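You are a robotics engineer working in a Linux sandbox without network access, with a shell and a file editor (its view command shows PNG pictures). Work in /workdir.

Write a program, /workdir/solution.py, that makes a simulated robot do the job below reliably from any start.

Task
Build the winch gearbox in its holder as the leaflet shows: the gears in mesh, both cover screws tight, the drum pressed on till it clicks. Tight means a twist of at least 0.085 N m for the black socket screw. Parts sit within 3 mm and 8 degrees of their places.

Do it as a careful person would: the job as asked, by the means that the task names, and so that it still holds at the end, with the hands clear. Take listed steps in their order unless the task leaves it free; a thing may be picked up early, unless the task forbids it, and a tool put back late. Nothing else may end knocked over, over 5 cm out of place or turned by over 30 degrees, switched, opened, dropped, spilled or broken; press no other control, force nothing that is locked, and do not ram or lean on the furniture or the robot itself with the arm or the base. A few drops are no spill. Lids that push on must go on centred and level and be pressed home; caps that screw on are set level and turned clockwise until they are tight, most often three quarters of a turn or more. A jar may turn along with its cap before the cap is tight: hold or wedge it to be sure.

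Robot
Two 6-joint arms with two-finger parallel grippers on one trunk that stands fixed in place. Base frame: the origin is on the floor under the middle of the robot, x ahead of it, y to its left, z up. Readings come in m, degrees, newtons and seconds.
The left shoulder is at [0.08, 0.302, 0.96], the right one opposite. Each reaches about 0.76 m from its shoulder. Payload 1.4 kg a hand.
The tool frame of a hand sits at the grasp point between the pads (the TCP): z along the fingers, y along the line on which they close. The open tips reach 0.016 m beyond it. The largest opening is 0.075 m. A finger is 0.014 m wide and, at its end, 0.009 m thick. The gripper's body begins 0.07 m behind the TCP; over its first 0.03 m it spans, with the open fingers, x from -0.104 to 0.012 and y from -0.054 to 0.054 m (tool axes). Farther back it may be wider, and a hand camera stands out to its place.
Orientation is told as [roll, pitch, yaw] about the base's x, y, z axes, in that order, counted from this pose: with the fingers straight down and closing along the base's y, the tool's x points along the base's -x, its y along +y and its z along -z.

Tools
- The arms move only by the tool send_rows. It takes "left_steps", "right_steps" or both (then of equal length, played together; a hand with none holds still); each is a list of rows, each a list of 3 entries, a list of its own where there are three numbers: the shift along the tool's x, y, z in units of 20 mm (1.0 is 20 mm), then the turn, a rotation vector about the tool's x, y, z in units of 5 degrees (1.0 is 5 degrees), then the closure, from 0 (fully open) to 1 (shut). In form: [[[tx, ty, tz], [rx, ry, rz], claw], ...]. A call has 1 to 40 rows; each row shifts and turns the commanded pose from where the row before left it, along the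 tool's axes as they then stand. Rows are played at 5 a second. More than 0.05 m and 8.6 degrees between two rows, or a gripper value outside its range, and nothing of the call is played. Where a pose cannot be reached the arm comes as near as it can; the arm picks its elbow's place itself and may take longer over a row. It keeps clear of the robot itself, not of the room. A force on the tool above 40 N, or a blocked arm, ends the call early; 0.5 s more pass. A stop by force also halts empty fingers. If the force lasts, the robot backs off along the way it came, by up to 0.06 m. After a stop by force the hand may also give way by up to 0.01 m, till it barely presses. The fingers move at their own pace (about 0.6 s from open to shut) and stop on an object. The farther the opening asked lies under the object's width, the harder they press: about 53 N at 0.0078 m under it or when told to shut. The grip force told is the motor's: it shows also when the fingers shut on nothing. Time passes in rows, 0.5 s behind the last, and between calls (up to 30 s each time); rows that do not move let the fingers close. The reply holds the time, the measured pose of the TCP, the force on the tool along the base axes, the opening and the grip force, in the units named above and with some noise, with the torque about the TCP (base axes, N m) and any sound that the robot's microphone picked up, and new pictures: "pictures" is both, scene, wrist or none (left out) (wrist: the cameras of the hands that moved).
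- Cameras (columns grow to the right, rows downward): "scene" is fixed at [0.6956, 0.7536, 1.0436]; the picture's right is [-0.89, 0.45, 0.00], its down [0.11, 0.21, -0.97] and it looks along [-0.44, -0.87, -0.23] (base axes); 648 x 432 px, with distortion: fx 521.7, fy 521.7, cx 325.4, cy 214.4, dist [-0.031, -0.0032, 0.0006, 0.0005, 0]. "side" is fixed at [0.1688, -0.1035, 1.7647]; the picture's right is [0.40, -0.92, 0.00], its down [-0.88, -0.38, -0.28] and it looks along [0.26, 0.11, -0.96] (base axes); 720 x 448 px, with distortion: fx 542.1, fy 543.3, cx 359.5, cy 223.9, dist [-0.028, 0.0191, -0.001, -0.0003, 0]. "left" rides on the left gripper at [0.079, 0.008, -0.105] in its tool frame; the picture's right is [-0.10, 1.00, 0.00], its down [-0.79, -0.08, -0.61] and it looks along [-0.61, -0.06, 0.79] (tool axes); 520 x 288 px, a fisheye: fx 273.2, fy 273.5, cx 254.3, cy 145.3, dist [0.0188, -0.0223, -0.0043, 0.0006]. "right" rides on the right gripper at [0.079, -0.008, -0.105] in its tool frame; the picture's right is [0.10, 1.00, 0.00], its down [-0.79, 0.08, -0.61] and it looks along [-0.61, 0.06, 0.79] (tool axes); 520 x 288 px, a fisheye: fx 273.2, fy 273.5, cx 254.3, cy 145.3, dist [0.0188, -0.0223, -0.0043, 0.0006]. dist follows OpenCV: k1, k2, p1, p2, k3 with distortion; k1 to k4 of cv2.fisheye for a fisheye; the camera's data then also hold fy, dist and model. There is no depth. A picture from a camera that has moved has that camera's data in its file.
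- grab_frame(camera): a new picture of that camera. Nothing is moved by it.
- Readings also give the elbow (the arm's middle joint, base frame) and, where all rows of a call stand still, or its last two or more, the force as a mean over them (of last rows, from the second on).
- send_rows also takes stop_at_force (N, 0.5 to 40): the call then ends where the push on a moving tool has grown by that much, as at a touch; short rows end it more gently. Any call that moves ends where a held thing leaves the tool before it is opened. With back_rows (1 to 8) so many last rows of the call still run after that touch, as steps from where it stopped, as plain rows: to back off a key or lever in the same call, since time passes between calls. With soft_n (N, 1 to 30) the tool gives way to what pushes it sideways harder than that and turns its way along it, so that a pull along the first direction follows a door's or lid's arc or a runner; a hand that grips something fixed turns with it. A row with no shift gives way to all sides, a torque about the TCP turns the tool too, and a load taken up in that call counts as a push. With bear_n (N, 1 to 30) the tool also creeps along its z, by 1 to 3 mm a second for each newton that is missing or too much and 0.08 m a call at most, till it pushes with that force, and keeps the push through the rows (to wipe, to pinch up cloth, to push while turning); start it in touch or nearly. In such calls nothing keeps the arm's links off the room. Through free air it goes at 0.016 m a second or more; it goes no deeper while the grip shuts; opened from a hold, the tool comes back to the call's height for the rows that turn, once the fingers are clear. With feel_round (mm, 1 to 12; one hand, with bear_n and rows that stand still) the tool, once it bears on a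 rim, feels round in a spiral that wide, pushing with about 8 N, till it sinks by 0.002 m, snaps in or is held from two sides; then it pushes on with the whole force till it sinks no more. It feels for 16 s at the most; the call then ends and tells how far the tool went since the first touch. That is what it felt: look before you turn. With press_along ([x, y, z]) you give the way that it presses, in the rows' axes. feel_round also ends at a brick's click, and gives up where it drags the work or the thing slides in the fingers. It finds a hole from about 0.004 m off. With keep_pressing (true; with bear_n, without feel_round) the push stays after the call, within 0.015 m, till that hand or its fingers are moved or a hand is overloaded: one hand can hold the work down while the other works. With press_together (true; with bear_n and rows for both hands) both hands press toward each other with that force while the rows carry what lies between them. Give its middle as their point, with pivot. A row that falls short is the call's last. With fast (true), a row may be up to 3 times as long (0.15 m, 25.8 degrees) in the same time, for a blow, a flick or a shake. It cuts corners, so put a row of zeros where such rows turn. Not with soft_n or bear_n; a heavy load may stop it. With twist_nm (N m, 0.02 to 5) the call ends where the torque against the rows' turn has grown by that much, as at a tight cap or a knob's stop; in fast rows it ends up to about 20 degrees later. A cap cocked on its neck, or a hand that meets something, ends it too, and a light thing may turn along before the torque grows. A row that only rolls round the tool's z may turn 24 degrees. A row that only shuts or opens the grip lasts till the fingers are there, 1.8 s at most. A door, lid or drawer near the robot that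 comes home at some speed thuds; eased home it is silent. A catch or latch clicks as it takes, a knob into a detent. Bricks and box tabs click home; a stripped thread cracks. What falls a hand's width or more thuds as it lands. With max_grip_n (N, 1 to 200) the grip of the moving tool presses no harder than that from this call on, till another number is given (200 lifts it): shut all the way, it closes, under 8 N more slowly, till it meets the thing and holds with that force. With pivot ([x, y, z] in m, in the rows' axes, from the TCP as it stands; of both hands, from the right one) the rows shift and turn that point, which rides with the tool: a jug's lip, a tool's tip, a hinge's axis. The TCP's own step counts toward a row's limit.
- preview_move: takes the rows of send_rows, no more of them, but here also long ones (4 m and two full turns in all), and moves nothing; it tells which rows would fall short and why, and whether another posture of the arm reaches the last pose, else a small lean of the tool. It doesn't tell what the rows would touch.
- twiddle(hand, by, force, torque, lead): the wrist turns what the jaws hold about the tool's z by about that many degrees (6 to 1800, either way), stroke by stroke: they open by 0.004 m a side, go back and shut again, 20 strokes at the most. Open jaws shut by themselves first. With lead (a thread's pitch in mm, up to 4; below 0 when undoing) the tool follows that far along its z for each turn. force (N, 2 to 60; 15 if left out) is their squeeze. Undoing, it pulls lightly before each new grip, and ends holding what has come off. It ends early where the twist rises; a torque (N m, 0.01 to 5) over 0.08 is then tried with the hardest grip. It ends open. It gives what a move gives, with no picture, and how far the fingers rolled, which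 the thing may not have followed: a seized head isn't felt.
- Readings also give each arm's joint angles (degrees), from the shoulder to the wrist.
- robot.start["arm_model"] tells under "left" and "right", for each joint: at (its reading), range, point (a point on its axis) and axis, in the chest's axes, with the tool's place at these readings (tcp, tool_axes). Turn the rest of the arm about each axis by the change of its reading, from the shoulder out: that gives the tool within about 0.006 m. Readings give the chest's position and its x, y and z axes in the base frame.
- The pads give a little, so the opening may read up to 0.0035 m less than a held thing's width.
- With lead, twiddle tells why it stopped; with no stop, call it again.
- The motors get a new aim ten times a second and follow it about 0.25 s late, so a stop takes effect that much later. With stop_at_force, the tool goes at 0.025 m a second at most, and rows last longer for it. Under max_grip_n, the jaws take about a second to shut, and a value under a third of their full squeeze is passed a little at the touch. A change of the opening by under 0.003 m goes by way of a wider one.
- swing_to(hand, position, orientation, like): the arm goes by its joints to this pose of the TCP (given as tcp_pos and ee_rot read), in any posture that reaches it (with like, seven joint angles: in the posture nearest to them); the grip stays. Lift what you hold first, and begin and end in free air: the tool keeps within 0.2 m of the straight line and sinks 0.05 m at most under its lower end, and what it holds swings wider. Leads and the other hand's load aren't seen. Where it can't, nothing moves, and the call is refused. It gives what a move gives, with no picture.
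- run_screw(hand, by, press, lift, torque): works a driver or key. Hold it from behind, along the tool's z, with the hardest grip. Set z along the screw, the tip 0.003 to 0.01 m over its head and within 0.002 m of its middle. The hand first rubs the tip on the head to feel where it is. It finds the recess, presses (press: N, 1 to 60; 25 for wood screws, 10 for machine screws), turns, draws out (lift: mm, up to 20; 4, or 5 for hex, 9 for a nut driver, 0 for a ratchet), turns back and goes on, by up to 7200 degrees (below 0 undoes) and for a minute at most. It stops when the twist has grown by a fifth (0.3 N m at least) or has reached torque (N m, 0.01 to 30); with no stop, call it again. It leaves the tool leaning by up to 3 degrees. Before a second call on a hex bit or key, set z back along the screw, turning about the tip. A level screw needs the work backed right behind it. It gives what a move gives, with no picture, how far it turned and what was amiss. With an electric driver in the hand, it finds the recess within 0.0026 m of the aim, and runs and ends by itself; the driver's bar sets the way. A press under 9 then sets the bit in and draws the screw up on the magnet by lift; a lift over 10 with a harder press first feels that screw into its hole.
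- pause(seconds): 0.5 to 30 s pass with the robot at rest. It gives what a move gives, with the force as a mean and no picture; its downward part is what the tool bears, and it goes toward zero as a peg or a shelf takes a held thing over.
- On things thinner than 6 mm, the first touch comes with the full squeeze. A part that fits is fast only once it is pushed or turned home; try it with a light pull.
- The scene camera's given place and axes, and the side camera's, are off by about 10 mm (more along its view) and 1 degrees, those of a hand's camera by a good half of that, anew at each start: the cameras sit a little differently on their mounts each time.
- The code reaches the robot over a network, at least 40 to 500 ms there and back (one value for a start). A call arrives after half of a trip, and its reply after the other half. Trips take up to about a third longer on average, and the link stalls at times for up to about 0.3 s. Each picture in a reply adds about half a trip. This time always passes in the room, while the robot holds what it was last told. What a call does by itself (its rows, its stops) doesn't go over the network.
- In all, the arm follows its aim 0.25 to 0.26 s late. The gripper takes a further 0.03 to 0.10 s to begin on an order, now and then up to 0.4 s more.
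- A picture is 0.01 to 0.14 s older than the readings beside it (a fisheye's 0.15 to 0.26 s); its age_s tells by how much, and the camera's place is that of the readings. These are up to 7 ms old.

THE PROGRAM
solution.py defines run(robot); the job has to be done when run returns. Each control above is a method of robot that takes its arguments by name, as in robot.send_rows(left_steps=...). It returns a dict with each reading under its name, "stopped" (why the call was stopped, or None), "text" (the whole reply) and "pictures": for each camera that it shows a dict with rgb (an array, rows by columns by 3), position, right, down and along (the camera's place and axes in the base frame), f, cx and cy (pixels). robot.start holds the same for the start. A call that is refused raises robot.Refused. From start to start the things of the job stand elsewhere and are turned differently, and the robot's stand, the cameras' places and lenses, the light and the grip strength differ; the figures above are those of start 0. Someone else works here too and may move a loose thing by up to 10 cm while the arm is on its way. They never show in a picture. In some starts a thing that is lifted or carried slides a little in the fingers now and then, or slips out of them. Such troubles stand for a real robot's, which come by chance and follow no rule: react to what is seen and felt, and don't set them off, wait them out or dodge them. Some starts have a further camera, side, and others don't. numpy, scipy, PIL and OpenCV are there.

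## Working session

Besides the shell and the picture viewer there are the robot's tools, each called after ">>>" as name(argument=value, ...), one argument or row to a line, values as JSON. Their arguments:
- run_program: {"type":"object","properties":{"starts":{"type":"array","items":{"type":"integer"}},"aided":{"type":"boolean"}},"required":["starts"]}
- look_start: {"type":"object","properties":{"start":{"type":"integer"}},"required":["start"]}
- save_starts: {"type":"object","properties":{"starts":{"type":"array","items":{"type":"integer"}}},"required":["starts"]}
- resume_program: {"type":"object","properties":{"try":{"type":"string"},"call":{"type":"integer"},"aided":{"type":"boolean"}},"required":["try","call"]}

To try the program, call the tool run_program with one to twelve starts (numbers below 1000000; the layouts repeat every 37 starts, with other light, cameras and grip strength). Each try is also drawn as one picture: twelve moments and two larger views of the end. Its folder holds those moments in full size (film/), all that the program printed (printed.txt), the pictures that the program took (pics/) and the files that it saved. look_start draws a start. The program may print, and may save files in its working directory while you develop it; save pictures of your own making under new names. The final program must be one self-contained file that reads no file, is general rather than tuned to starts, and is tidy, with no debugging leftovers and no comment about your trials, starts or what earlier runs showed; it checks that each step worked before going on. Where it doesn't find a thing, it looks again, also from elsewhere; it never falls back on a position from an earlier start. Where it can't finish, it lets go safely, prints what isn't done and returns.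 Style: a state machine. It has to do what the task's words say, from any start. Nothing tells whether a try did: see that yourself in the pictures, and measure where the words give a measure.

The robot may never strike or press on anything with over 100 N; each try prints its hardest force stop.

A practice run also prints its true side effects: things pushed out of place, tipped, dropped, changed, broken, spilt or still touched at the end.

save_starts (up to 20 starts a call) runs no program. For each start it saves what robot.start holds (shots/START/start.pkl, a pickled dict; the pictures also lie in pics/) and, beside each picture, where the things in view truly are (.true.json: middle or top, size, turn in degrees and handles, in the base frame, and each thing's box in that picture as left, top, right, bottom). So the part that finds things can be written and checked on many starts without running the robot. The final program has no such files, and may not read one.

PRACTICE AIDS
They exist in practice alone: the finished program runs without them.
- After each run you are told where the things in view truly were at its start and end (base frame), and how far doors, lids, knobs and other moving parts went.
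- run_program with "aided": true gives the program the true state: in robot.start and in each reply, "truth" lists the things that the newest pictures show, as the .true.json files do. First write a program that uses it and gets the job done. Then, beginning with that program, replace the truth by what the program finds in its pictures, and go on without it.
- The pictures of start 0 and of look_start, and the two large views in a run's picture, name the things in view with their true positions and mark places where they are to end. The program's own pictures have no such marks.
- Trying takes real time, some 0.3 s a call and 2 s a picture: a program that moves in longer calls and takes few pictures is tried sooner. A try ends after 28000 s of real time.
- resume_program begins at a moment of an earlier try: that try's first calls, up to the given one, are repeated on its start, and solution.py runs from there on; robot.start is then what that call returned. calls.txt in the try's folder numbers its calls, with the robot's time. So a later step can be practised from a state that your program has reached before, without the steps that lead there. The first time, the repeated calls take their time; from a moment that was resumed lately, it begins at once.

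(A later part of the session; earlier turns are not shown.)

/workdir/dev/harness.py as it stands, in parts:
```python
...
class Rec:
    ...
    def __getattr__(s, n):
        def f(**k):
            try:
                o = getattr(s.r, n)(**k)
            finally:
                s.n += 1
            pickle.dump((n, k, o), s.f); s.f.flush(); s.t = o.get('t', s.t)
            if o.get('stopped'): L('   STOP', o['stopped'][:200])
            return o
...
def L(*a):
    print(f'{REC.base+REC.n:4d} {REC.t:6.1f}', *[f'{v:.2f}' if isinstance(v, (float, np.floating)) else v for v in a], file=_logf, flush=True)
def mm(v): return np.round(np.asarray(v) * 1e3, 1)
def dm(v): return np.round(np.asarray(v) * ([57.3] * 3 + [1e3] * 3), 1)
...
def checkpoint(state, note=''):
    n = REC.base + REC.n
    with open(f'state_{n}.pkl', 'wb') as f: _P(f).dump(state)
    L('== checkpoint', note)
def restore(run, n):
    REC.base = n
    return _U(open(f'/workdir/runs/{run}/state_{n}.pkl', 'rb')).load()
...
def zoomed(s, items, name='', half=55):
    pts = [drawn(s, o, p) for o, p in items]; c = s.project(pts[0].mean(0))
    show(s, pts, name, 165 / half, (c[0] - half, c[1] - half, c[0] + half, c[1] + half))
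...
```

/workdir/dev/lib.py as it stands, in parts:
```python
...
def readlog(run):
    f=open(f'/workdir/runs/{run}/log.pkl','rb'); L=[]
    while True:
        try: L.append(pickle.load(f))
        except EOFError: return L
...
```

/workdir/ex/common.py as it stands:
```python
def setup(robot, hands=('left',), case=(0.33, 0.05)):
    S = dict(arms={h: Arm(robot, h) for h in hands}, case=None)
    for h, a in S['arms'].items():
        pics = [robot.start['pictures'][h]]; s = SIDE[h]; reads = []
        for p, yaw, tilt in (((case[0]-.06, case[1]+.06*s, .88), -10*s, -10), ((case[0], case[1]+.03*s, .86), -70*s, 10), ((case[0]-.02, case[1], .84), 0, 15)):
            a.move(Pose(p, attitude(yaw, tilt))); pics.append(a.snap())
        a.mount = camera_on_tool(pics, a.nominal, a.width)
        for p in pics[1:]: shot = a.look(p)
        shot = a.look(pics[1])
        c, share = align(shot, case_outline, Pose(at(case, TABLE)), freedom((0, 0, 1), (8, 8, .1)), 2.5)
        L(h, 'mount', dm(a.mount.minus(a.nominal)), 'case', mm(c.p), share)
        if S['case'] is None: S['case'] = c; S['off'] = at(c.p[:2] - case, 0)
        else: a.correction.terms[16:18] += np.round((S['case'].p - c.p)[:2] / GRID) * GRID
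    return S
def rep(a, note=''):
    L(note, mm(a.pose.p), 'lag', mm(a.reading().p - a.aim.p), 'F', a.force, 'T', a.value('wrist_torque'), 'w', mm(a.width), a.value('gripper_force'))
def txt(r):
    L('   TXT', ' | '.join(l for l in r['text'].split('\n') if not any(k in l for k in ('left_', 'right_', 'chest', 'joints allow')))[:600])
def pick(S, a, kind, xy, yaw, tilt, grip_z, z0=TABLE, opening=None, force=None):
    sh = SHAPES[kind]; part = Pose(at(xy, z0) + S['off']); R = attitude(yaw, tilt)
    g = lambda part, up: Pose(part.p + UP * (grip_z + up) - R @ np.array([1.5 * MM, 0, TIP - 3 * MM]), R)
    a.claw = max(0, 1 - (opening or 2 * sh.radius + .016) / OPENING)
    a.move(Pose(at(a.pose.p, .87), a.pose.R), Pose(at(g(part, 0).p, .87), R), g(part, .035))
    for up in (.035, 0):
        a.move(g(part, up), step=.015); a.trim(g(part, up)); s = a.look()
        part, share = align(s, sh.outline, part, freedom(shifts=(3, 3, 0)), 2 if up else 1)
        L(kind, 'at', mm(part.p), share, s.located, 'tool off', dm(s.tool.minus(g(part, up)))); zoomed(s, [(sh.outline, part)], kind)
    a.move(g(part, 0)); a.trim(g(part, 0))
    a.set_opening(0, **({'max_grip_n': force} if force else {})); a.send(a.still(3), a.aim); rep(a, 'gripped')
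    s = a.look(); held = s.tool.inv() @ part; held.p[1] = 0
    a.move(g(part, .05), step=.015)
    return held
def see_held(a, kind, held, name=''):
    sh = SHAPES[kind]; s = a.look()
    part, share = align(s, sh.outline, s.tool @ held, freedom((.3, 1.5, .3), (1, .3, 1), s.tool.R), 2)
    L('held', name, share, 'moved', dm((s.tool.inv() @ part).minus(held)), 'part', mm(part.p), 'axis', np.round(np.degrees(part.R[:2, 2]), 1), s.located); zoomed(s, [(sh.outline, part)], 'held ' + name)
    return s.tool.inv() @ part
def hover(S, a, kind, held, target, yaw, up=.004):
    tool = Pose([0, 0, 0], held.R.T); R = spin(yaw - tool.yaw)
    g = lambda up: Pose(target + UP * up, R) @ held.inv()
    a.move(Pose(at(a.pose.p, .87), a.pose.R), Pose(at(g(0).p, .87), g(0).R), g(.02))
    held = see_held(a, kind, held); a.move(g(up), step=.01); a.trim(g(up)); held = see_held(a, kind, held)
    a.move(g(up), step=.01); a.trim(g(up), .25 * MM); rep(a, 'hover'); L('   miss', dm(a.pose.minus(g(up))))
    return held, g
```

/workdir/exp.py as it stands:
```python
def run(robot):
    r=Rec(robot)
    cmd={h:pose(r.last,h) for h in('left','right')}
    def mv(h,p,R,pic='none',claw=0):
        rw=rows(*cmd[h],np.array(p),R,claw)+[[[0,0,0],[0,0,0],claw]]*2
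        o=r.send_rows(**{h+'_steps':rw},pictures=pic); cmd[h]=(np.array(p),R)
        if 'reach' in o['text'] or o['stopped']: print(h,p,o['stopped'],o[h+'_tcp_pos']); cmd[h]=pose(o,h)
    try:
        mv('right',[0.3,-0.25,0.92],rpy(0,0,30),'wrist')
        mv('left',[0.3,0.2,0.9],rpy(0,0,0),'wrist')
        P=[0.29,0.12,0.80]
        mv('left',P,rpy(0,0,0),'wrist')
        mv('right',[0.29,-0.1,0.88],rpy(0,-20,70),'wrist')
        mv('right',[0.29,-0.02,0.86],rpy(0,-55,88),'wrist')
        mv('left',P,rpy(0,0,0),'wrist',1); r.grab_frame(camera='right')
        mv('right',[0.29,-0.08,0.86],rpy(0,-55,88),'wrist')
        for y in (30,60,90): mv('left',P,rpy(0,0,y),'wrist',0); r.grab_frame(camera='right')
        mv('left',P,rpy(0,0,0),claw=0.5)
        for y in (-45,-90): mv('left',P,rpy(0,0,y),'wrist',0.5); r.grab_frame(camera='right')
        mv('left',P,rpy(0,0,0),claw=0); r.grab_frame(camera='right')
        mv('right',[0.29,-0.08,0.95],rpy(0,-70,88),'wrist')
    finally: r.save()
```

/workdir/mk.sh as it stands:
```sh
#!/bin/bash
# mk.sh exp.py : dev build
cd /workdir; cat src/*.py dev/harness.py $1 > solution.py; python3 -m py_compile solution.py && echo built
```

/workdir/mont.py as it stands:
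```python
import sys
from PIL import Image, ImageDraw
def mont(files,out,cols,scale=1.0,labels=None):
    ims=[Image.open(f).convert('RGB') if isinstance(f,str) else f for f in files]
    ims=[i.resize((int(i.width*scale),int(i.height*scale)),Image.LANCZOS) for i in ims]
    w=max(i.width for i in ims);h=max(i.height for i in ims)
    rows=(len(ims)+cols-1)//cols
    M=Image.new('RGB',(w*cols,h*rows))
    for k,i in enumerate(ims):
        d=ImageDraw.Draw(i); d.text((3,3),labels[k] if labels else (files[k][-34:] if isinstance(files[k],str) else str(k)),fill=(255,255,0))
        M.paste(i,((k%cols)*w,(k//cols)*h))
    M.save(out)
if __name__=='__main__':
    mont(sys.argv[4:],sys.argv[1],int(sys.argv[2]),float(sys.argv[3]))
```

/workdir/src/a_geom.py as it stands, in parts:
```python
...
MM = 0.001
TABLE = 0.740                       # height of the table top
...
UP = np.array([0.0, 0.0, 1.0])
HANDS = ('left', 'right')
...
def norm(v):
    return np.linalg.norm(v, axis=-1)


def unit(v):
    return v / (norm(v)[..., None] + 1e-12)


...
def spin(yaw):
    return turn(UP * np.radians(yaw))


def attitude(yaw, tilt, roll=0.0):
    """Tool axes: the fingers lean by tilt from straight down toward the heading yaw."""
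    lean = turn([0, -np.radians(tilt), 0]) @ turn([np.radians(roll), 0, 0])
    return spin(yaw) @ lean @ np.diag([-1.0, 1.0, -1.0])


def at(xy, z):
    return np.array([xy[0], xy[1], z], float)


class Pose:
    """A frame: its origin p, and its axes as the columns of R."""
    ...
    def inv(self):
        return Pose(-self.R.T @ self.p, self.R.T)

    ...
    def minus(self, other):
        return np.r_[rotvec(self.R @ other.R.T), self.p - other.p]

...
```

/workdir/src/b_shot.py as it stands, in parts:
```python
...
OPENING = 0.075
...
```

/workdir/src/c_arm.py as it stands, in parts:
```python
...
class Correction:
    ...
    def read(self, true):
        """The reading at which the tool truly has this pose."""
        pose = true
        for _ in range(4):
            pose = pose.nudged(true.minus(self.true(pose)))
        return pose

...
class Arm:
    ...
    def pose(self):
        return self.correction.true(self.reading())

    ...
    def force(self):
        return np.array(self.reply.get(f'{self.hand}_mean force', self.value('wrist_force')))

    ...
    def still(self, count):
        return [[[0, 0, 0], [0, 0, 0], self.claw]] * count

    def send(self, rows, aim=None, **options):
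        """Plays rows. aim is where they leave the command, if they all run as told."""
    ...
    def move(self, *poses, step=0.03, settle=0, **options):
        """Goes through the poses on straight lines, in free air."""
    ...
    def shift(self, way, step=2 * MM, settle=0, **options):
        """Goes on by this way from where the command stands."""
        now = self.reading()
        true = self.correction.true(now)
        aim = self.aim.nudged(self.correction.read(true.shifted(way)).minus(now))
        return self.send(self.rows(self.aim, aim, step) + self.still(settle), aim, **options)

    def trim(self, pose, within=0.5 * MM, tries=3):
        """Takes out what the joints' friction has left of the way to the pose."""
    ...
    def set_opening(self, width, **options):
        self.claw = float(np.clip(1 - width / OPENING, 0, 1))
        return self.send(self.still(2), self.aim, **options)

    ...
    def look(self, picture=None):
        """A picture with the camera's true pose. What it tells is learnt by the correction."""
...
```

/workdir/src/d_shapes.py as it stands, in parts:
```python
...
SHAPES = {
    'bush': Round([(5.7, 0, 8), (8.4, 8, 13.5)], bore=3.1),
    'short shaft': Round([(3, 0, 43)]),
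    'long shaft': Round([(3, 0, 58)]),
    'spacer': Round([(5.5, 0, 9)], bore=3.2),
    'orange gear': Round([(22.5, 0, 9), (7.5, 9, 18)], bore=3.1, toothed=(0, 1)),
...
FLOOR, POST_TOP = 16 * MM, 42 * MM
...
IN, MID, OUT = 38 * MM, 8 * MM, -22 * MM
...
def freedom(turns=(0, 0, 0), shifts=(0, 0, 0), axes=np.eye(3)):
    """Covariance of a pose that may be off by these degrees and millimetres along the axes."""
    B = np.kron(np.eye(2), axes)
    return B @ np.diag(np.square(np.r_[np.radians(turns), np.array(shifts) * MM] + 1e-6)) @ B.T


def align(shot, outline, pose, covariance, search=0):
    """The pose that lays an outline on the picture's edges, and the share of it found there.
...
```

>>> run_program(
  starts=[0],
)

```text
start 0: the program ran to its end; ended at 293 s after 172 calls; force stops 9, the hardest at 60 N; side effects: none; picture: runs/009_start0/film.png
truly, at the start (base frame, m): bronze bush middle [0.326, 0.185, 0.747], turned 90.0 degrees; short steel shaft middle [0.49, 0.239, 0.769], turned -90.0 degrees; bronze bush middle [0.232, 0.001, 0.747], turned -10.0 degrees; short steel shaft middle [0.49, 0.205, 0.769], turned -90.0 degrees; bronze bush middle [0.537, 0.311, 0.747], turned 48.0 degrees; long steel shaft middle [0.49, 0.171, 0.777], turned -90.0 degrees; black spacer middle [0.575, 0.107, 0.744], turned 117.0 degrees; orange double gear middle [0.568, 0.03, 0.749], turned 2.0 degrees; white pinion middle [0.426, 0.151, 0.749], turned -76.0 degrees; blue output gear middle [0.411, 0.008, 0.744], turned -174.0 degrees; clear gearbox cover middle [0.51, -0.115, 0.753], turned -111.0 degrees; black socket screw middle [0.585, 0.181, 0.748], turned -102.0 degrees; black socket screw middle [0.565, 0.271, 0.748], turned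 -16.0 degrees; red winch drum middle [0.371, -0.098, 0.751], turned -134.0 degrees; address label middle [0.446, 0.44, 0.815], turned -90.0 degrees; label feeder middle [0.491, 0.44, 0.777], turned -90.0 degrees
truly, at the end (base frame, m): bronze bush middle [0.326, 0.185, 0.747], turned 90.0 degrees; short steel shaft middle [0.49, 0.239, 0.769], turned -90.0 degrees; bronze bush middle [0.232, 0.001, 0.747], turned -10.0 degrees; short steel shaft middle [0.49, 0.205, 0.769], turned -90.0 degrees; bronze bush middle [0.537, 0.311, 0.747], turned 48.0 degrees; long steel shaft middle [0.49, 0.171, 0.777], turned -90.0 degrees; black spacer middle [0.575, 0.107, 0.744], turned 117.0 degrees; orange double gear middle [0.568, 0.03, 0.749], turned 2.0 degrees; white pinion middle [0.426, 0.151, 0.749], turned -76.0 degrees; blue output gear middle [0.411, 0.008, 0.744], turned -174.0 degrees; clear gearbox cover middle [0.51, -0.115, 0.753], turned -111.0 degrees; black socket screw middle [0.585, 0.181, 0.748], turned -102.0 degrees; black socket screw middle [0.565, 0.271, 0.748], turned -16.0 degrees; red winch drum middle [0.371, -0.098, 0.751], turned -134.0 degrees; address label middle [0.446, 0.44, 0.815], turned -90.0 degrees; label feeder middle [0.491, 0.44, 0.777], turned -90.0 degrees
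```

```bash
cd /workdir; grep -v STOP runs/009_start0/log.txt | cut -c13-160; grep STOP runs/009_start0/log.txt | head -2
```

```text
right mount [-0.5  0.   0.4 -3.2 -2.6 -0. ] case [340.2  40.1 740. ] 0.78
== checkpoint setup
edge -0.25
yaw 90 depth -14.30 dist 7.10 seen [-13.1   6.9] True [ 0.8  0.4 -3.3] f0 [0. 0. 2.] True
yaw 90 depth -7.30 dist 7.60 seen [-6.4  7.2] True [ 1.8  0.4 -1. ] f0 [-1. -1.  2.] True
yaw 90 depth -4.70 dist 20.40 seen [-3.6 20.1] True [  1.6  -3.3 -15.2] f0 [-1.  3. 20.] True
yaw 90 depth -3.20 dist 22.00 seen [-1.5 20.9] True [  2.7  -1.4 -11.9] f0 [ 0.  2. 10.] True
yaw 90 depth -2.60 dist 23.00 seen [-1.3 21.7] True [ 1.  -1.5 -2.9] f0 [-1.  2.  9.] True
yaw 90 depth -3.00 dist 23.60 seen [-1.3 22.1] True [ 1.5 -1.  -7.1] f0 [-1.  2. 13.] True
yaw 90 depth -2.00 dist 23.50 seen [-1.1 22.4] True [ -0.1  -1.4 -12.2] f0 [ 1.  2. 16.] True
yaw 90 depth -4.20 dist 8.80 seen [-3.   7.8] True [-1.2 -1.5 -4.1] f0 [1. 1. 3.] True
yaw 45 depth -12.10 dist 11.70 seen [-11.3  11.5] True [ 1.7  0.3 -2.1] f0 [-1. -1.  2.] True
yaw 45 depth -8.10 dist 11.00 seen [-7.6 11.1] True [-0.1 -0.7 -1.4] f0 [-0.  0.  1.] True
yaw 45 depth -3.80 dist 25.60 seen [-3.3 25.5] True [ 2.3  0.9 -3.7] f0 [-1. -1. 11.] True
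yaw 45 depth -1.40 dist 26.10 seen [-1.3 25.6] True [  3.3  -4.3 -15.5] f0 [-2.  3. 36.] True
yaw 45 depth -1.80 dist 25.50 seen [-1.1 25.5] True [ 0.  -0.5 -9.5] f0 [ 1. -0. 15.] True
yaw 45 depth -3.00 dist 18.50 seen [-2.4 18.5] True [ 1.   0.  -4.8] f0 [1. 0. 5.] True
yaw 45 depth -4.00 dist 11.70 seen [-3.3 11.9] True [-0.6 -1.8 -2.2] f0 [2. 2. 4.] True
yaw 45 depth -4.30 dist 12.50 seen [-3.9 12. ] True [-4.5 -1.3 -3. ] f0 [2. 2. 4.] True
yaw 0 depth -12.90 dist 9.30 seen [-12.6   9.2] True [-0.4 -0.4 -2.8] f0 [0. 0. 2.] True
yaw 0 depth -7.80 dist 9.80 seen [-6.9  9.3] True [ 1.7 -1.3 -0.9] f0 [-0.  1.  1.] True
yaw 0 depth -2.00 dist 10.60 seen [-1.2 10.7] True [-0.8 -0.4 -2.3] f0 [-0.  0.  3.] True
yaw 0 depth 5.70 dist 10.30 seen [ 6.7 10.6] True [ 3.  -1.  -2.5] f0 [-1.  0.  1.] True
yaw 0 depth 13.10 dist 17.10 seen [14.  16.7] True [ 2.1 -0.4 -2.2] f0 [0. 0. 2.] True
yaw 0 depth 22.50 dist 18.60 seen [23.3 18.3] True [ 1.6 -0.1 -1.6] f0 [-1.  0.  2.] True
yaw 0 depth 32.20 dist 18.60 seen [33.1 18.4] True [-0.2 -1.  -1.3] f0 [0. 0. 2.] True
yaw 0 depth 44.40 dist 24.00 seen [45.5 24.2] True [ 2.1 -2.  -3. ] f0 [-2.  1.  2.] True
yaw -45 depth -12.60 dist 11.70 seen [-12.6  10.9] True [-1.5  0.1 -0.5] f0 [ 1. -1.  2.] True
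yaw -45 depth -7.10 dist 11.80 seen [-7.2 11. ] True [ 0.6  0.8 -1.7] f0 [ 0. -0.  1.] True
yaw -45 depth -2.00 dist 13.90 seen [-2.1 13.6] True [-2.3 -1.4  0.7] f0 [0. 1. 2.] True
yaw -45 depth 5.10 dist 14.20 seen [ 5.1 13.5] True [-1.9 -0.1 -2.1] f0 [-0.  0.  2.] True
yaw -45 depth 12.80 dist 18.00 seen [12.8 17.2] True [ 0.6  1.1 -1.6] f0 [-0.  0.  2.] True
yaw -45 depth 22.70 dist 19.00 seen [22.9 18.1] True [-1.2  0.6 -0.5] f0 [ 0. -0.  2.] True
yaw -45 depth 32.70 dist 18.60 seen [33.3 17.9] True [-1.8 -0.3 -0.1] f0 [-0.  0.  1.] True
yaw -45 depth 44.70 dist 23.40 seen [45.4 22.9] True [ 1.9  0.2 -4.4] f0 [-1.  0.  3.] True
yaw -90 depth -13.70 dist 9.10 seen [-12.8   8.2] True [-0.8  0.8 -1. ] f0 [ 1. -1.  3.] True
yaw -90 depth -7.30 dist 8.50 seen [-6.5  7.2] True [ 1.3  0.1 -0.4] f0 [-1.  0.  2.] True
yaw -90 depth -1.30 dist 9.30 seen [-0.7  8.1] True [-0.8  0.2 -1. ] f0 [0. 0. 2.] True
yaw -90 depth 4.60 dist 9.30 seen [5.4 8.1] True [ 1.3  0.9 -0.5] f0 [-2. -0.  2.] True
yaw -90 depth 13.40 dist 10.10 seen [14.2  9.1] True [ 0.3 -0.2 -1.5] f0 [-1.  0.  2.] True
yaw -90 depth 22.50 dist 9.30 seen [23.3  8.2] True [ 0.2 -0.3 -1.1] f0 [0. 0. 2.] True
yaw -90 depth 31.40 dist 9.50 seen [32.4  8.1] True [-1.   2.2 -1.9] f0 [ 0. -2.  2.] True
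yaw -90 depth 44.30 dist 8.80 seen [45.2  8.1] True [ 0.8 -1.  -2.4] f0 [-0.  0.  3.] True
   9   24.4    STOP stopped in row 15 (right hand): the force on the tool changed by as much as was asked; the commanded pose now lies on the row's line, as far along as the tool got
  13   31.7    STOP stopped in row 15 (right hand): the force on the tool changed by as much as was asked; the commanded pose now lies on the row's line, as far along as the tool got
```

```bash
cd /workdir; cat > ex/e3.py <<'E'
def dev_main(robot):
    S = restore('009_start0', 6); a = S['arms']['right']
    edge = -.24 + S['off'][1] - .0005
    for yaw, w, ds in ((90, 0, (9, 12, 16, 22, 28, 34, 42, 50, 58, 66, 74, 84, 94, 104)), (45, 0, (13, 17, 22, 28, 34, 42, 50, 58, 66, 76)), (20, 0, (14, 19, 24, 29, 34, 42)), (0, 0, (11.5, 13.5, 16, 20, 23, 27))):
        R = attitude(yaw, 0); a.claw = 1 - w / OPENING; z = TABLE + .012
        a.move(Pose(at(a.pose.p, .82), a.pose.R), Pose([.29, edge - .03, .82], R))
        for d in ds:
            p = Pose([.29, edge - d * MM, z + .005], R)
            a.move(Pose(at(a.pose.p, z + .005), R), p, step=.02); a.trim(p)
            f0 = a.force
            r = a.shift(np.array([0, 0, -min(.05, z + .005 - .680)]), step=1.5 * MM, stop_at_force=4)
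            rp = a.pose.p; f = a.force - f0; z = rp[2]
            L(f'yaw {yaw} dist', mm(edge - rp[1]), 'depth', mm(TABLE - rp[2]), f.round(1), 'f0', f0.round(0), bool(r['stopped']))
    a.move(Pose(at(a.pose.p, .82), a.pose.R))
E
./mk.sh "ex/common.py ex/e3.py"
```

```text
built
```

>>> resume_program(
  try="runs/009_start0",
  call=6,
)

```text
start 0: the program ran to its end; ended at 268 s after 150 calls; force stops 0; side effects: none; picture: runs/010_start0/film.png
truly, at the start (base frame, m): bronze bush middle [0.326, 0.185, 0.747], turned 90.0 degrees; short steel shaft middle [0.49, 0.239, 0.769], turned -90.0 degrees; bronze bush middle [0.232, 0.001, 0.747], turned -10.0 degrees; short steel shaft middle [0.49, 0.205, 0.769], turned -90.0 degrees; bronze bush middle [0.537, 0.311, 0.747], turned 48.0 degrees; long steel shaft middle [0.49, 0.171, 0.777], turned -90.0 degrees; black spacer middle [0.575, 0.107, 0.744], turned 117.0 degrees; orange double gear middle [0.568, 0.03, 0.749], turned 2.0 degrees; white pinion middle [0.426, 0.151, 0.749], turned -76.0 degrees; blue output gear middle [0.411, 0.008, 0.744], turned -174.0 degrees; clear gearbox cover middle [0.51, -0.115, 0.753], turned -111.0 degrees; black socket screw middle [0.585, 0.181, 0.748], turned -102.0 degrees; black socket screw middle [0.565, 0.271, 0.748], turned -16.0 degrees; red winch drum middle [0.371, -0.098, 0.751], turned -134.0 degrees; address label middle [0.446, 0.44, 0.815], turned -90.0 degrees; label feeder middle [0.491, 0.44, 0.777], turned -90.0 degrees
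truly, at the end (base frame, m): bronze bush middle [0.326, 0.185, 0.747], turned 90.0 degrees; short steel shaft middle [0.49, 0.239, 0.769], turned -90.0 degrees; bronze bush middle [0.232, 0.001, 0.747], turned -10.0 degrees; short steel shaft middle [0.49, 0.205, 0.769], turned -90.0 degrees; bronze bush middle [0.537, 0.311, 0.747], turned 48.0 degrees; long steel shaft middle [0.49, 0.171, 0.777], turned -90.0 degrees; black spacer middle [0.575, 0.107, 0.744], turned 117.0 degrees; orange double gear middle [0.568, 0.03, 0.749], turned 2.0 degrees; white pinion middle [0.426, 0.151, 0.749], turned -76.0 degrees; blue output gear middle [0.411, 0.008, 0.744], turned -174.0 degrees; clear gearbox cover middle [0.51, -0.115, 0.753], turned -111.0 degrees; black socket screw middle [0.585, 0.181, 0.748], turned -102.0 degrees; black socket screw middle [0.565, 0.271, 0.748], turned -16.0 degrees; red winch drum middle [0.371, -0.098, 0.751], turned -134.0 degrees; address label middle [0.446, 0.44, 0.815], turned -90.0 degrees; label feeder middle [0.491, 0.44, 0.777], turned -90.0 degrees
```

```bash
cd /workdir; cat > last.sh <<'E'
#!/bin/bash
ls -d /workdir/runs/* | tail -${1:-1}
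E
chmod +x last.sh; ./last.sh; grep -v STOP $(./last.sh)/log.txt | cut -c13-160; head -12 $(./last.sh)/calls.txt; grep -c . runs/009_start0/calls.txt
```

```text
/workdir/runs/010_start0
yaw 90 dist 9.50 depth -4.30 [1.2 0.1 1.4] f0 [-1.  0.  1.] True
yaw 90 dist 12.90 depth -4.40 [-4.2 -0.7  4.2] f0 [ 3.  0. -2.] True
yaw 90 dist 16.20 depth -4.50 [1.8 0.6 2.1] f0 [-0. -0.  0.] True
yaw 90 dist 21.80 depth -4.50 [-0.7 -1.   2.4] f0 [ 1.  1. -0.] True
yaw 90 dist 28.80 depth -4.40 [ 0.2 -0.8  5.4] f0 [ 0.  1. -2.] True
yaw 90 dist 34.70 depth 13.40 [-2.4 -1.3  7.7] f0 [ 2.  2. -3.] True
yaw 90 dist 42.20 depth 13.50 [0.1 1.6 3.5] f0 [ 1. -1. -2.] True
yaw 90 dist 50.50 depth 13.70 [-0.6 -0.7  3.9] f0 [ 0.  1. -1.] True
yaw 90 dist 58.60 depth 33.10 [-1.8 -1.2  6.7] f0 [ 0.  0. -3.] True
yaw 90 dist 66.20 depth 33.20 [-0.5 -1.4  3.8] f0 [-0.  1. -2.] True
yaw 90 dist 74.20 depth 33.80 [1.1 0.6 2.1] f0 [-0.  0.  0.] True
yaw 90 dist 85.70 depth 47.00 [ 2.9 -0.7  2.5] f0 [-1.  0.  1.] True
yaw 90 dist 93.60 depth 47.80 [ 1.6 -1.2  2. ] f0 [-0.  1. -2.] True
yaw 90 dist 104.60 depth 59.40 [0.2 0.3 2. ] f0 [-1.  0.  0.] False
yaw 45 dist 12.80 depth -4.20 [1.1 0.8 1.6] f0 [-2. -1.  0.] True
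yaw 45 dist 16.90 depth -4.20 [-0.5 -0.1  1.5] f0 [0. 0. 0.] True
yaw 45 dist 23.40 depth -4.20 [-1.   0.2  2.7] f0 [ 2.  1. -1.] True
yaw 45 dist 28.10 depth -4.00 [1.1 0.9 1.9] f0 [-1.  0.  0.] True
yaw 45 dist 34.10 depth 13.50 [-2.1  0.6  4.3] f0 [ 2.  0. -2.] True
yaw 45 dist 42.40 depth 13.60 [-1.1 -0.2 -0.5] f0 [0. 0. 2.] True
yaw 45 dist 50.00 depth 33.30 [ 2.2  0.2 -0.9] f0 [-3.  0.  2.] True
yaw 45 dist 58.00 depth 33.40 [-1.1 -0.1  4.2] f0 [ 2.  1. -3.] True
yaw 45 dist 66.10 depth 33.40 [ 2.1 -0.8  4.5] f0 [-1.  1. -2.] True
yaw 45 dist 75.50 depth 47.60 [0.  1.1 3.3] f0 [ 0. -0. -1.] True
yaw 20 dist 13.30 depth -4.00 [0.  0.6 3. ] f0 [ 2.  0. -2.] True
yaw 20 dist 19.30 depth -3.80 [-0.8 -0.6  2.9] f0 [ 2.  0. -2.] True
yaw 20 dist 25.00 depth 13.70 [ 0.7 -0.2  2.6] f0 [ 1.  1. -2.] True
yaw 20 dist 28.90 depth 13.90 [-1.8  0.2  3.8] f0 [ 1. -0. -2.] True
yaw 20 dist 34.80 depth 33.00 [2.8 0.9 0.8] f0 [-1. -0.  0.] True
yaw 20 dist 41.80 depth 33.20 [-0.8  0.1  4.5] f0 [ 2.  0. -3.] True
yaw 0 dist 12.10 depth 11.30 [2.4 0.6 0.7] f0 [-2. -0.  1.] True
yaw 0 dist 13.10 depth 11.20 [ 3.1 -0.4  1.3] f0 [-1.  1.  1.] True
yaw 0 dist 16.80 depth 13.50 [-0.6  0.1  4.5] f0 [ 2.  1. -2.] True
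yaw 0 dist 20.50 depth 33.30 [-1.9 -0.5  3.7] f0 [ 1.  0. -2.] True
yaw 0 dist 23.60 depth 34.10 [-0.4  0.1  3.1] f0 [ 1.  1. -2.] True
yaw 0 dist 27.40 depth 59.70 [-1.9 -0.8  3.8] f0 [ 1.  0. -1.] False
1 3.6 s send_rows
2 4.1 s grab_frame
3 6.9 s send_rows
4 7.1 s grab_frame
5 10.0 s send_rows
6 10.4 s grab_frame
7 14.2 s send_rows
8 16.3 s send_rows
9 17.5 s send_rows
10 18.6 s send_rows
11 19.7 s send_rows
12 22.8 s send_rows
172
```

```bash
cd /workdir
python3 - <<'E'
s=open('dev/harness.py').read()
s=s.replace("            if o.get('stopped'):","            if o.get('truth'): s.truth = o['truth']\n            if o.get('stopped'):").replace("o['stopped'][:200]","o['stopped'][:90]")
open('dev/harness.py','w').write(s)
s=open('ex/common.py').read()
a=s.index('def pick('); b=s.index('def see_held')
s=s[:a]+'''def where(kind, near):
    T = REC.truth; T = T['things'] if isinstance(T, dict) else T
    c = [t['centre'] for t in T if all(w in t['name'] for w in kind.split())]
    return min(c, key=lambda c: norm(np.array(c[:2]) - near[:2]))[:2] if c else near
def tip_pose(p, R, ahead=None):
    tilt = Pose(p, R).tilt; ahead = np.interp(tilt, (0, 20), (6.5, 4)) * MM if ahead is None else ahead
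    back = unit(at(R[:, 0], 0))
    return Pose(p + back * ahead - R @ np.array([7.5, 0, 15.8]) * MM, R)
def up(a, z=.87): return Pose(at(a.pose.p, z), a.pose.R)
def pick(S, a, kind, xy, yaw, tilt, low, z0=TABLE, opening=None, force=None, ahead=None, safe=.87):
    sh = SHAPES[kind]; xy = np.array(xy); R = attitude(yaw, tilt)
    g = lambda part, up: tip_pose(part.p + UP * (low * MM + up), R, ahead)
    a.claw = max(0, 1 - (opening or 2 * sh.radius + .014) / OPENING)
    for _ in range(3):
        part = Pose(at(xy, z0) + S['off'])
        a.move(up(a, safe), Pose(at(g(part, 0).p, safe), R), g(part, .05)); s = a.look()
        now = np.array(where(kind, xy))
        if norm(now - xy) < .003: break
        L('moved to', now); xy = now
    for h in (.02, 0):
        a.move(g(part, h), step=.015); a.trim(g(part, h)); s = a.look()
        part, share = align(s, sh.outline, part, freedom(shifts=(2, 2, 0)), 2 if h else 1)
        L(kind, 'at', mm(part.p), share, s.located, 'tool off', dm(s.tool.minus(g(part, h))))
    zoomed(s, [(sh.outline, part)], kind, 75)
    a.trim(g(part, 0)); tool = a.pose
    a.set_opening(0, **({'max_grip_n': force} if force else {})); a.send(a.still(3), a.aim); rep(a, 'gripped')
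    held = a.pose.inv() @ part; held.p[1] = 0
    a.shift(UP * .03, step=.008)
    return see_held(a, kind, held, 'lifted')
'''+s[b:]
s=s.replace("'held ' + name)","'held ' + name, 75)")
a=s.index('def hover(')
s=s[:a]+'''def hover(S, a, kind, held, target, yaw, h=.003, safe=.87):
    tool = Pose([0, 0, 0], held.R.T); R = spin(yaw - tool.yaw)
    g = lambda h: Pose(target + UP * h, R) @ held.inv()
    a.move(up(a, safe), Pose(at(g(0).p, safe), g(0).R), g(h + .008))
    held = see_held(a, kind, held); a.move(g(h), step=.004); a.trim(g(h), .3 * MM); held = see_held(a, kind, held)
    a.trim(g(h), .25 * MM); rep(a, 'hover'); L('   miss', dm(a.pose.minus(g(h))))
    return held
def lower(a, held, total, step=1.5, fmax=18):
    f0 = a.force
    for k in range(int(total / step)):
        r = a.shift(-UP * step * MM, step=step * MM, settle=2); L('  down', mm((a.pose @ held).p), 'F', (a.force - f0).round(1), *[l for l in r['text'].split('\\n') if 'sound' in l or 'heard' in l])
        if a.force[2] - f0[2] > fmax: break
    txt(r)
def seated(S, a, kind, y, z):
    s = a.look(); sh = SHAPES[kind]
    part, share = align(s, sh.outline, Pose(S['case'] @ np.array([0, y, z - TABLE])), freedom((2, 2, 0), (.3, .3, 2.5)), 2)
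    L('seated', kind, mm(part.p), np.degrees(part.R[:2, 2]).round(1), share); zoomed(s, [(sh.outline, part)], 'seated', 75)
'''
open('ex/common.py','w').write(s)
E
cat > ex/e4.py <<'E'
def dev_main(robot):
    S = setup(robot, HANDS); a = S['arms']['left']; b = S['arms']['right']
    b.move(Pose([.28, -.33, .93], attitude(0, 0)))
    checkpoint(S, 'setup')
E
python3 - <<'E'
s=open('/workdir/ex/common.py').read()
s=s.replace("        if S['case'] is None:","        a.move(Pose([.28, .3 * s, .93], attitude(0, 0)))\n        if S['case'] is None:")
open('/workdir/ex/common.py','w').write(s)
E
cat > ex/e4.py <<'E'
def dev_main(robot):
    S = setup(robot, HANDS); a = S['arms']['left']; b = S['arms']['right']
    checkpoint(S, 'setup')
    for xy, y, pyaw, tilt, yaw in (((.326, .185), MID, -70, 8, -90), ((.232, .001), IN, -90, 8, -90), ((.537, .311), OUT, 0, 20, -15)):
        held = pick(S, a, 'bush', xy, pyaw, tilt, 8.8)
        held = hover(S, a, 'bush', held, S['case'] @ np.array([0, y, FLOOR]), yaw)
        lower(a, held, 18)
        see_held(a, 'bush', held)
        r = a.set_opening(.023); txt(r); a.shift(UP * .03, step=.01); seated(S, a, 'bush', y, .748)
        checkpoint(S, 'bush')
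E
./mk.sh "ex/common.py ex/e4.py"
```

```text
built
```

>>> run_program(
  starts=[0],
  aided=true,
)

```text
start 0: the program ran to its end; ended at 208 s after 138 calls; force stops 0; side effects: none; picture: runs/011_start0/film.png
truly, at the start (base frame, m): bronze bush middle [0.326, 0.185, 0.747], turned 90.0 degrees; short steel shaft middle [0.49, 0.239, 0.769], turned -90.0 degrees; bronze bush middle [0.232, 0.001, 0.747], turned -10.0 degrees; short steel shaft middle [0.49, 0.205, 0.769], turned -90.0 degrees; bronze bush middle [0.537, 0.311, 0.747], turned 48.0 degrees; long steel shaft middle [0.49, 0.171, 0.777], turned -90.0 degrees; black spacer middle [0.575, 0.107, 0.744], turned 117.0 degrees; orange double gear middle [0.568, 0.03, 0.749], turned 2.0 degrees; white pinion middle [0.426, 0.151, 0.749], turned -76.0 degrees; blue output gear middle [0.411, 0.008, 0.744], turned -174.0 degrees; clear gearbox cover middle [0.51, -0.115, 0.753], turned -111.0 degrees; black socket screw middle [0.585, 0.181, 0.748], turned -102.0 degrees; black socket screw middle [0.565, 0.271, 0.748], turned -16.0 degrees; red winch drum middle [0.371, -0.098, 0.751], turned -134.0 degrees; address label middle [0.446, 0.44, 0.815], turned -90.0 degrees; label feeder middle [0.491, 0.44, 0.777], turned -90.0 degrees
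truly, at the end (base frame, m): bronze bush middle [0.356, 0.273, 0.747], turned 93.0 degrees; short steel shaft middle [0.49, 0.239, 0.769], turned -90.0 degrees; bronze bush middle [0.33, 0.087, 0.759], turned -10.0 degrees; short steel shaft middle [0.49, 0.205, 0.769], turned -90.0 degrees; bronze bush middle [0.329, 0.028, 0.759], turned 35.0 degrees; long steel shaft middle [0.49, 0.171, 0.777], turned -90.0 degrees; black spacer middle [0.575, 0.107, 0.744], turned 117.0 degrees; orange double gear middle [0.568, 0.03, 0.749], turned 2.0 degrees; white pinion middle [0.426, 0.151, 0.749], turned -76.0 degrees; blue output gear middle [0.411, 0.008, 0.744], turned -174.0 degrees; clear gearbox cover middle [0.51, -0.115, 0.753], turned -111.0 degrees; black socket screw middle [0.585, 0.181, 0.748], turned -102.0 degrees; black socket screw middle [0.565, 0.271, 0.748], turned -16.0 degrees; red winch drum middle [0.371, -0.098, 0.751], turned -134.0 degrees; purple gearbox case middle [0.33, 0.05, 0.763], turned -90.0 degrees; red-handled hex key middle [0.49, 0.069, 0.789], turned -90.0 degrees
```

```bash
cd /workdir; cut -c1-5,13-190 $(./last.sh)/log.txt; python3 mont.py v/a.png 6 0.8 $(./last.sh)/my_*.png
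```

```text
   6 left mount [-0.6  0.5  0.1 -2.6  0.2  2.8] case [320.2  60.2 740. ] 0.81
  13 right mount [-0.5  0.   0.4 -3.2 -2.7 -0. ] case [340.3  40.1 740. ] 0.81
  14 == checkpoint setup
  21 bush at [314.9 195.2 740. ] 0.28 True tool off [ 0.  -0.  -0.1  1.6  0.4 -0.7]
  26 bush at [314.3 195.2 740. ] 0.31 True tool off [ 0.1  0.1 -0.   0.4  1.3 -0.8]
  31 gripped [315.4 194.6 766.3] lag [ 0.4 -1.4 -0.3] F [-1.83  0.74  0.91] T [0.02, 0.0, -0.02] w 0.00 37.00
  33 held lifted 0.24 moved [-0.  -0.   0.  -0.8 -0.2 -0.6] part [314.7 196.6 769.5] axis [ 0.  -0.1] True
  35 held  0.13 moved [ 0.   0.  -0.  -0.1  0.  -0. ] part [319.1  68.7 767.7] axis [-0.1 -0.4] True
  40 held  0.30 moved [-0.   0.3  0.   0.1 -0.1 -0.1] part [320.4  70.1 758.2] axis [-0.1 -0.4] True
  43 hover [321.1  67.7 784.5] lag [-0.1 -0.5 -0.9] F [-0.7  0.7 -1.3] T [-0.01, -0.01, 0.02] w 0.00 36.80
  43    miss [-0.   0.1 -0.1  0.6 -0.4  0. ]
  44   down [320.6  68.1 758.7] F [ 0.8 -1.1  1.9]
  45   down [320.5  68.2 758.1] F [ 0.4 -0.9  2.6]
  46   down [320.1  68.3 755.7] F [ 0.2 -0.1  2.4]
  47   down [320.4  68.1 754.6] F [-0.1  0.2  2.6]
  48   down [320.7  68.4 753.3] F [0.1 0.1 2.8]
  49   down [320.3  68.7 751.6] F [ 1.2 -1.4  2.1]
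  50   down [320.4  68.1 749.9] F [ 0.8 -1.2  1.8]
  51   down [320.   67.8 748.9] F [ 0.5 -0.4  2.6]
  52   down [319.9  67.8 747.4] F [-1.2  1.3  2.3]
  53   down [320.7  68.4 746.6] F [ 0.3 -0.4  5.2]
  54   down [320.4  68.2 746.6] F [ 2.2 -2.   7.5]
  55   down [320.4  68.8 746. ] F [-1.   0.4 11. ]
  55    TXT t: 92.0
  56 held  0.26 moved [ 0.   0.4 -0.  -0.2  0.  -0.1] part [320.8  69.3 746.9] axis [-0.2 -0.3] True
  57    TXT t: 94.2
  59 seated bush [320.2  68.2 747.3] [-0.4 -0.5] 0.25
  59 == checkpoint bush
  66 bush at [222.1  11.1 740. ] 0.64 True tool off [ 0.3 -0.1  0.2 -0.1  2.9 -2.1]
  71 bush at [222.1  11.1 740. ] 0.57 True tool off [ 0.2 -0.2 -0.   0.5  2.1 -0.6]
  76 gripped [222.2  10.2 765.6] lag [-0.1  0.8 -0.1] F [-0.48  1.53  0.26] T [0.0, 0.01, 0.0] w 15.60 53.40
  78 held lifted 0.48 moved [ 0.   1.4 -0.  -1.4  0.1 -0.8] part [222.3  11.4 768.7] axis [ 0.1 -1.5] True
  80 held  0.52 moved [ 0.  -0.8 -0.   0.2  0.  -0.1] part [321.3  99.8 768.5] axis [-0.5  0.4] True
  84 held  0.33 moved [ 0.   0.4 -0.  -0.1  0.   0. ] part [320.7  99.8 758.5] axis [-0.  -0.4] True
  87 hover [319.2 100.1 782.6] lag [-1.   1.1 -2. ] F [ 0.4 -0.4 -1. ] T [0.03, -0.01, 0.01] w 15.60 53.00
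  87    miss [ 0.1  0.2  0.1 -0.8  1.1 -1. ]
  88   down [319.4  99.6 757.5] F [ 1.2 -1.1  0.4]
  89   down [319.8  99.3 756.2] F [-0.8  0.5  2.2]
  90   down [320.   99.5 755.8] F [-2.4  1.2  5.8]
  91   down [319.9  99.1 756. ] F [-3.   2.   8.9]
  92   down [320.4  99.5 754.6] F [-1.9  0.4  9.8]
  93   down [320.4  99.6 754.4] F [ 0.2 -1.2 13.2]
  94   down [320.3  99.7 754. ] F [-2.9  1.5 15.3]
  95   down [320.3  99.9 753.7] F [-2.9  1.  18. ]
  95    TXT t: 145.7
  96 held  0.28 moved [ 0.   0.1 -0.  -0.1  0.1  0.1] part [319.9  99.3 754.8] axis [-0.2 -0.1] True
  97    TXT t: 147.8
  99 seated bush [320.3  98.2 747.9] [1.1 0.1] 0.23
  99 == checkpoint bush
 106 bush at [527.4 321.1 740. ] 0.71 True tool off [-0.2 -0.3 -0.1  1.3  1.4  0.8]
 110 bush at [527.6 321.2 740. ] 0.56 True tool off [-0.1 -0.1 -0.1 -0.4  1.1 -0.4]
 112 gripped [524.7 321.6 765.7] lag [-0.3  1.  -0.3] F [-0.18  0.68  1.69] T [-0.04, 0.07, -0.03] w 15.30 53.60
 114 held lifted 0.48 moved [ 0.  -1.1 -0.   0.  -0.  -0.4] part [526.9 322.  766.3] axis [-1. -0.] True
 116 held  0.54 moved [ 0.   0.3 -0.  -0.   0.   0.1] part [320.1  38.9 765.8] axis [ 0.3 -0. ] True
 121 held  0.58 moved [ 0.   0.4 -0.  -0.  -0.   0.1] part [320.4  40.8 757.2] axis [ 0.4 -0.2] True
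 124 hover [317.4  39.4 784.8] lag [-0.6  1.3 -1.7] F [ 1.6 -2.7 -1.4] T [0.01, 0.03, -0.02] w 15.30 52.60
 124    miss [ 0.   0.2  0.  -0.3  0.4  0.3]
 125   down [319.9  38.1 758.9] F [-0.7  2.   1.4]
 126   down [320.   38.  758.2] F [-2.1  3.9  2.7]
 127   down [320.4  37.7 756.8] F [-1.9  3.1  2.8]
 128   down [319.6  37.6 754.8] F [-2.1  3.4  2.7]
 129   down [320.1  37.4 754.2] F [-2.3  3.6  5.4]
 130   down [319.9  37.2 753.8] F [-1.2  2.3 10.2]
 131   down [319.9  37.  753.5] F [-2.2  3.4 12.8]
 132   down [320.1  37.1 753.1] F [-3.6  4.3 15.7]
 133   down [320.3  37.2 752.9] F [-4.3  4.6 17.6]
 134   down [320.5  37.3 752.5] F [-5.3  5.6 20.6]
 134    TXT t: 202.3
 135 held  0.66 moved [ 0.1 -0.2 -0.   0.1 -0.1 -0.1] part [321.8  37.7 754.8] axis [-0.6  0.4] True
 136    TXT t: 205.8
 138 seated bush [320.2  38.1 750.9] [-0.1 -0.1] 0.18
 138 == checkpoint bush
```

View /workdir/v/a.png

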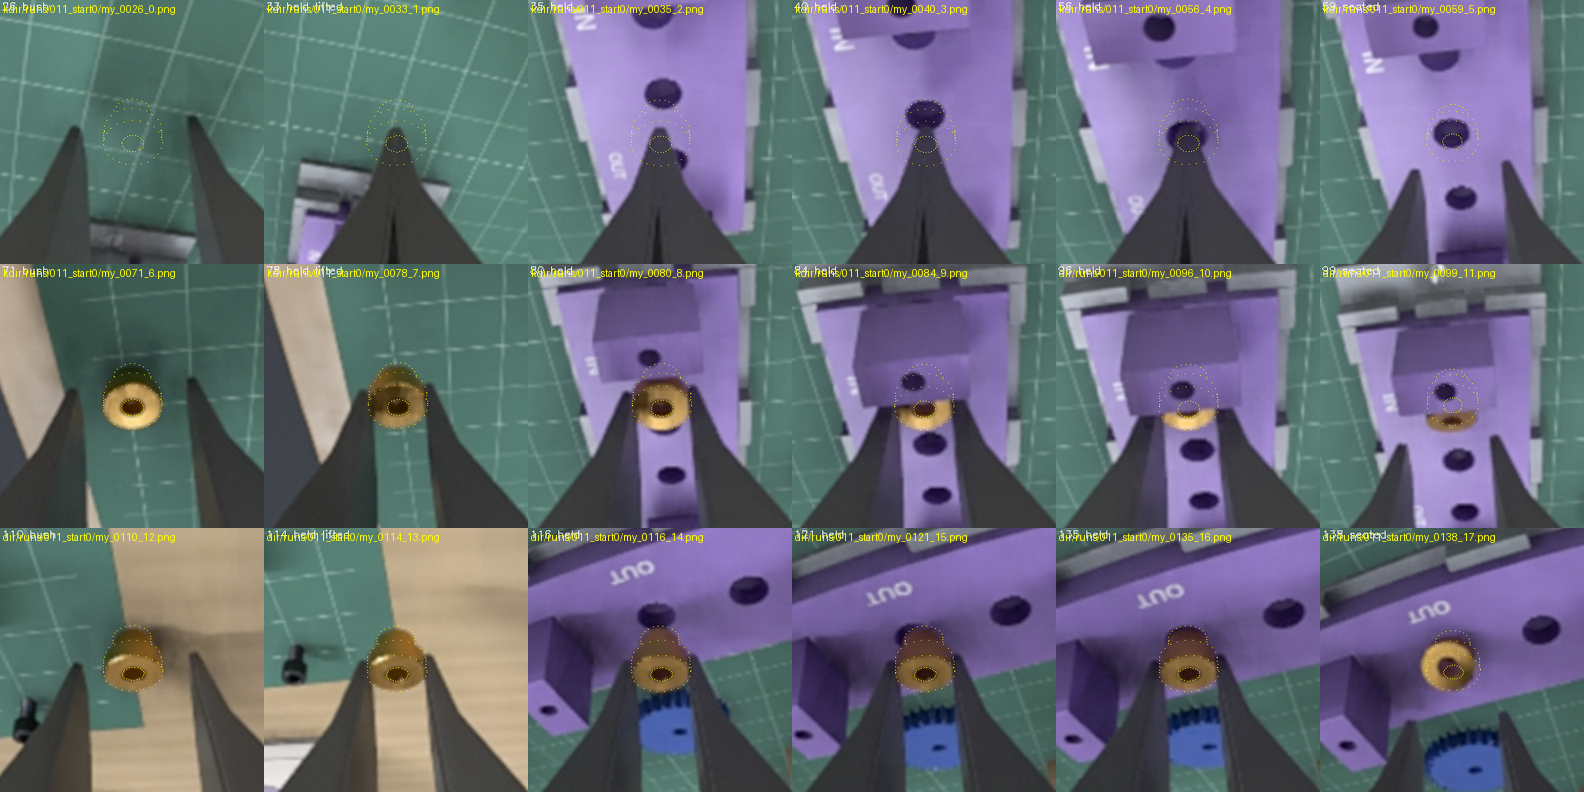

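```bash
cd /workdir; python3 - <<'E'
from dev.lib import *
L=readlog('011_start0')
for i in range(14,34):
    o=L[i][2]; T=o.get('truth'); print(i,L[i][0],o.get('t'),None if T is None else [t['centre'] for t in T if 'bush' in t['name']])
E
```

```text
14 send_rows 33.1 [[0.326, 0.185, 0.747], [0.232, 0.001, 0.747], [0.537, 0.311, 0.747]]
15 send_rows 36.8 [[0.326, 0.185, 0.747], [0.232, 0.001, 0.747], [0.537, 0.311, 0.747]]
16 grab_frame None [[0.326, 0.185, 0.747], [0.232, 0.001, 0.747], [0.537, 0.311, 0.747]]
17 send_rows 39.1 [[0.356, 0.273, 0.747], [0.232, 0.001, 0.747], [0.537, 0.311, 0.747]]
18 send_rows 40.2 [[0.356, 0.273, 0.747], [0.232, 0.001, 0.747], [0.537, 0.311, 0.747]]
19 send_rows 41.4 [[0.356, 0.273, 0.747], [0.232, 0.001, 0.747], [0.537, 0.311, 0.747]]
20 send_rows 42.5 [[0.356, 0.273, 0.747], [0.232, 0.001, 0.747], [0.537, 0.311, 0.747]]
21 grab_frame None [[0.356, 0.273, 0.747], [0.232, 0.001, 0.747], [0.537, 0.311, 0.747]]
22 send_rows 44.7 [[0.356, 0.273, 0.747], [0.232, 0.001, 0.747], [0.537, 0.311, 0.747]]
23 send_rows 45.8 [[0.356, 0.273, 0.747], [0.232, 0.001, 0.747], [0.537, 0.311, 0.747]]
24 send_rows 47.0 [[0.356, 0.273, 0.747], [0.232, 0.001, 0.747], [0.537, 0.311, 0.747]]
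25 send_rows 48.1 [[0.356, 0.273, 0.747], [0.232, 0.001, 0.747], [0.537, 0.311, 0.747]]
26 grab_frame None [[0.356, 0.273, 0.747], [0.232, 0.001, 0.747], [0.537, 0.311, 0.747]]
27 send_rows 50.1 [[0.356, 0.273, 0.747], [0.232, 0.001, 0.747], [0.537, 0.311, 0.747]]
28 send_rows 51.3 [[0.356, 0.273, 0.747], [0.232, 0.001, 0.747], [0.537, 0.311, 0.747]]
29 send_rows 52.4 [[0.356, 0.273, 0.747], [0.232, 0.001, 0.747], [0.537, 0.311, 0.747]]
30 send_rows 54.0 [[0.356, 0.273, 0.747], [0.232, 0.001, 0.747], [0.537, 0.311, 0.747]]
31 send_rows 55.5 [[0.356, 0.273, 0.747], [0.232, 0.001, 0.747], [0.537, 0.311, 0.747]]
32 send_rows 57.2 [[0.356, 0.273, 0.747], [0.232, 0.001, 0.747], [0.537, 0.311, 0.747]]
33 grab_frame None [[0.356, 0.273, 0.747], [0.232, 0.001, 0.747], [0.537, 0.311, 0.747]]
```

```bash
cd /workdir
cat > ex/e5.py <<'E'
def dev_main(robot):
    S = restore('011_start0', 138); a = S['arms']['left']
    a.claw = 1
    for y, yaw, tilt in ((OUT, -15, 10), (IN, -90, 5)):
        R = attitude(yaw, tilt); g = lambda z: tip_pose(S['case'] @ np.array([0, y, z - TABLE]), R, 3 * MM)
        a.move(up(a, .83), Pose(at(g(.77).p, .83), R), g(.768)); a.look(); a.trim(g(.768))
        held = a.pose.inv() @ Pose(S['case'] @ np.array([0, y, .768 - TABLE]))
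        if y == OUT: lower(a, held, 20, 1.0, 33)
        else:
            for n in (10, 20, 25, 30):
                r = a.send(a.still(15), bear_n=n); L('bear', n, mm((a.pose @ held).p), a.force); txt(r)
        s = a.look(); L('seen', mm((s.tool @ held).p)); zoomed(s, [(SHAPES['bush'].outline, Pose(S['case'] @ np.array([0, y, .008])))], 'pressed', 75)
        a.shift(UP * .02, step=.01); a.set_opening(.04); seated(S, a, 'bush', y, .748); a.claw = 1
    checkpoint(S)
E
./mk.sh "ex/common.py ex/e5.py"
```

```text
built
```

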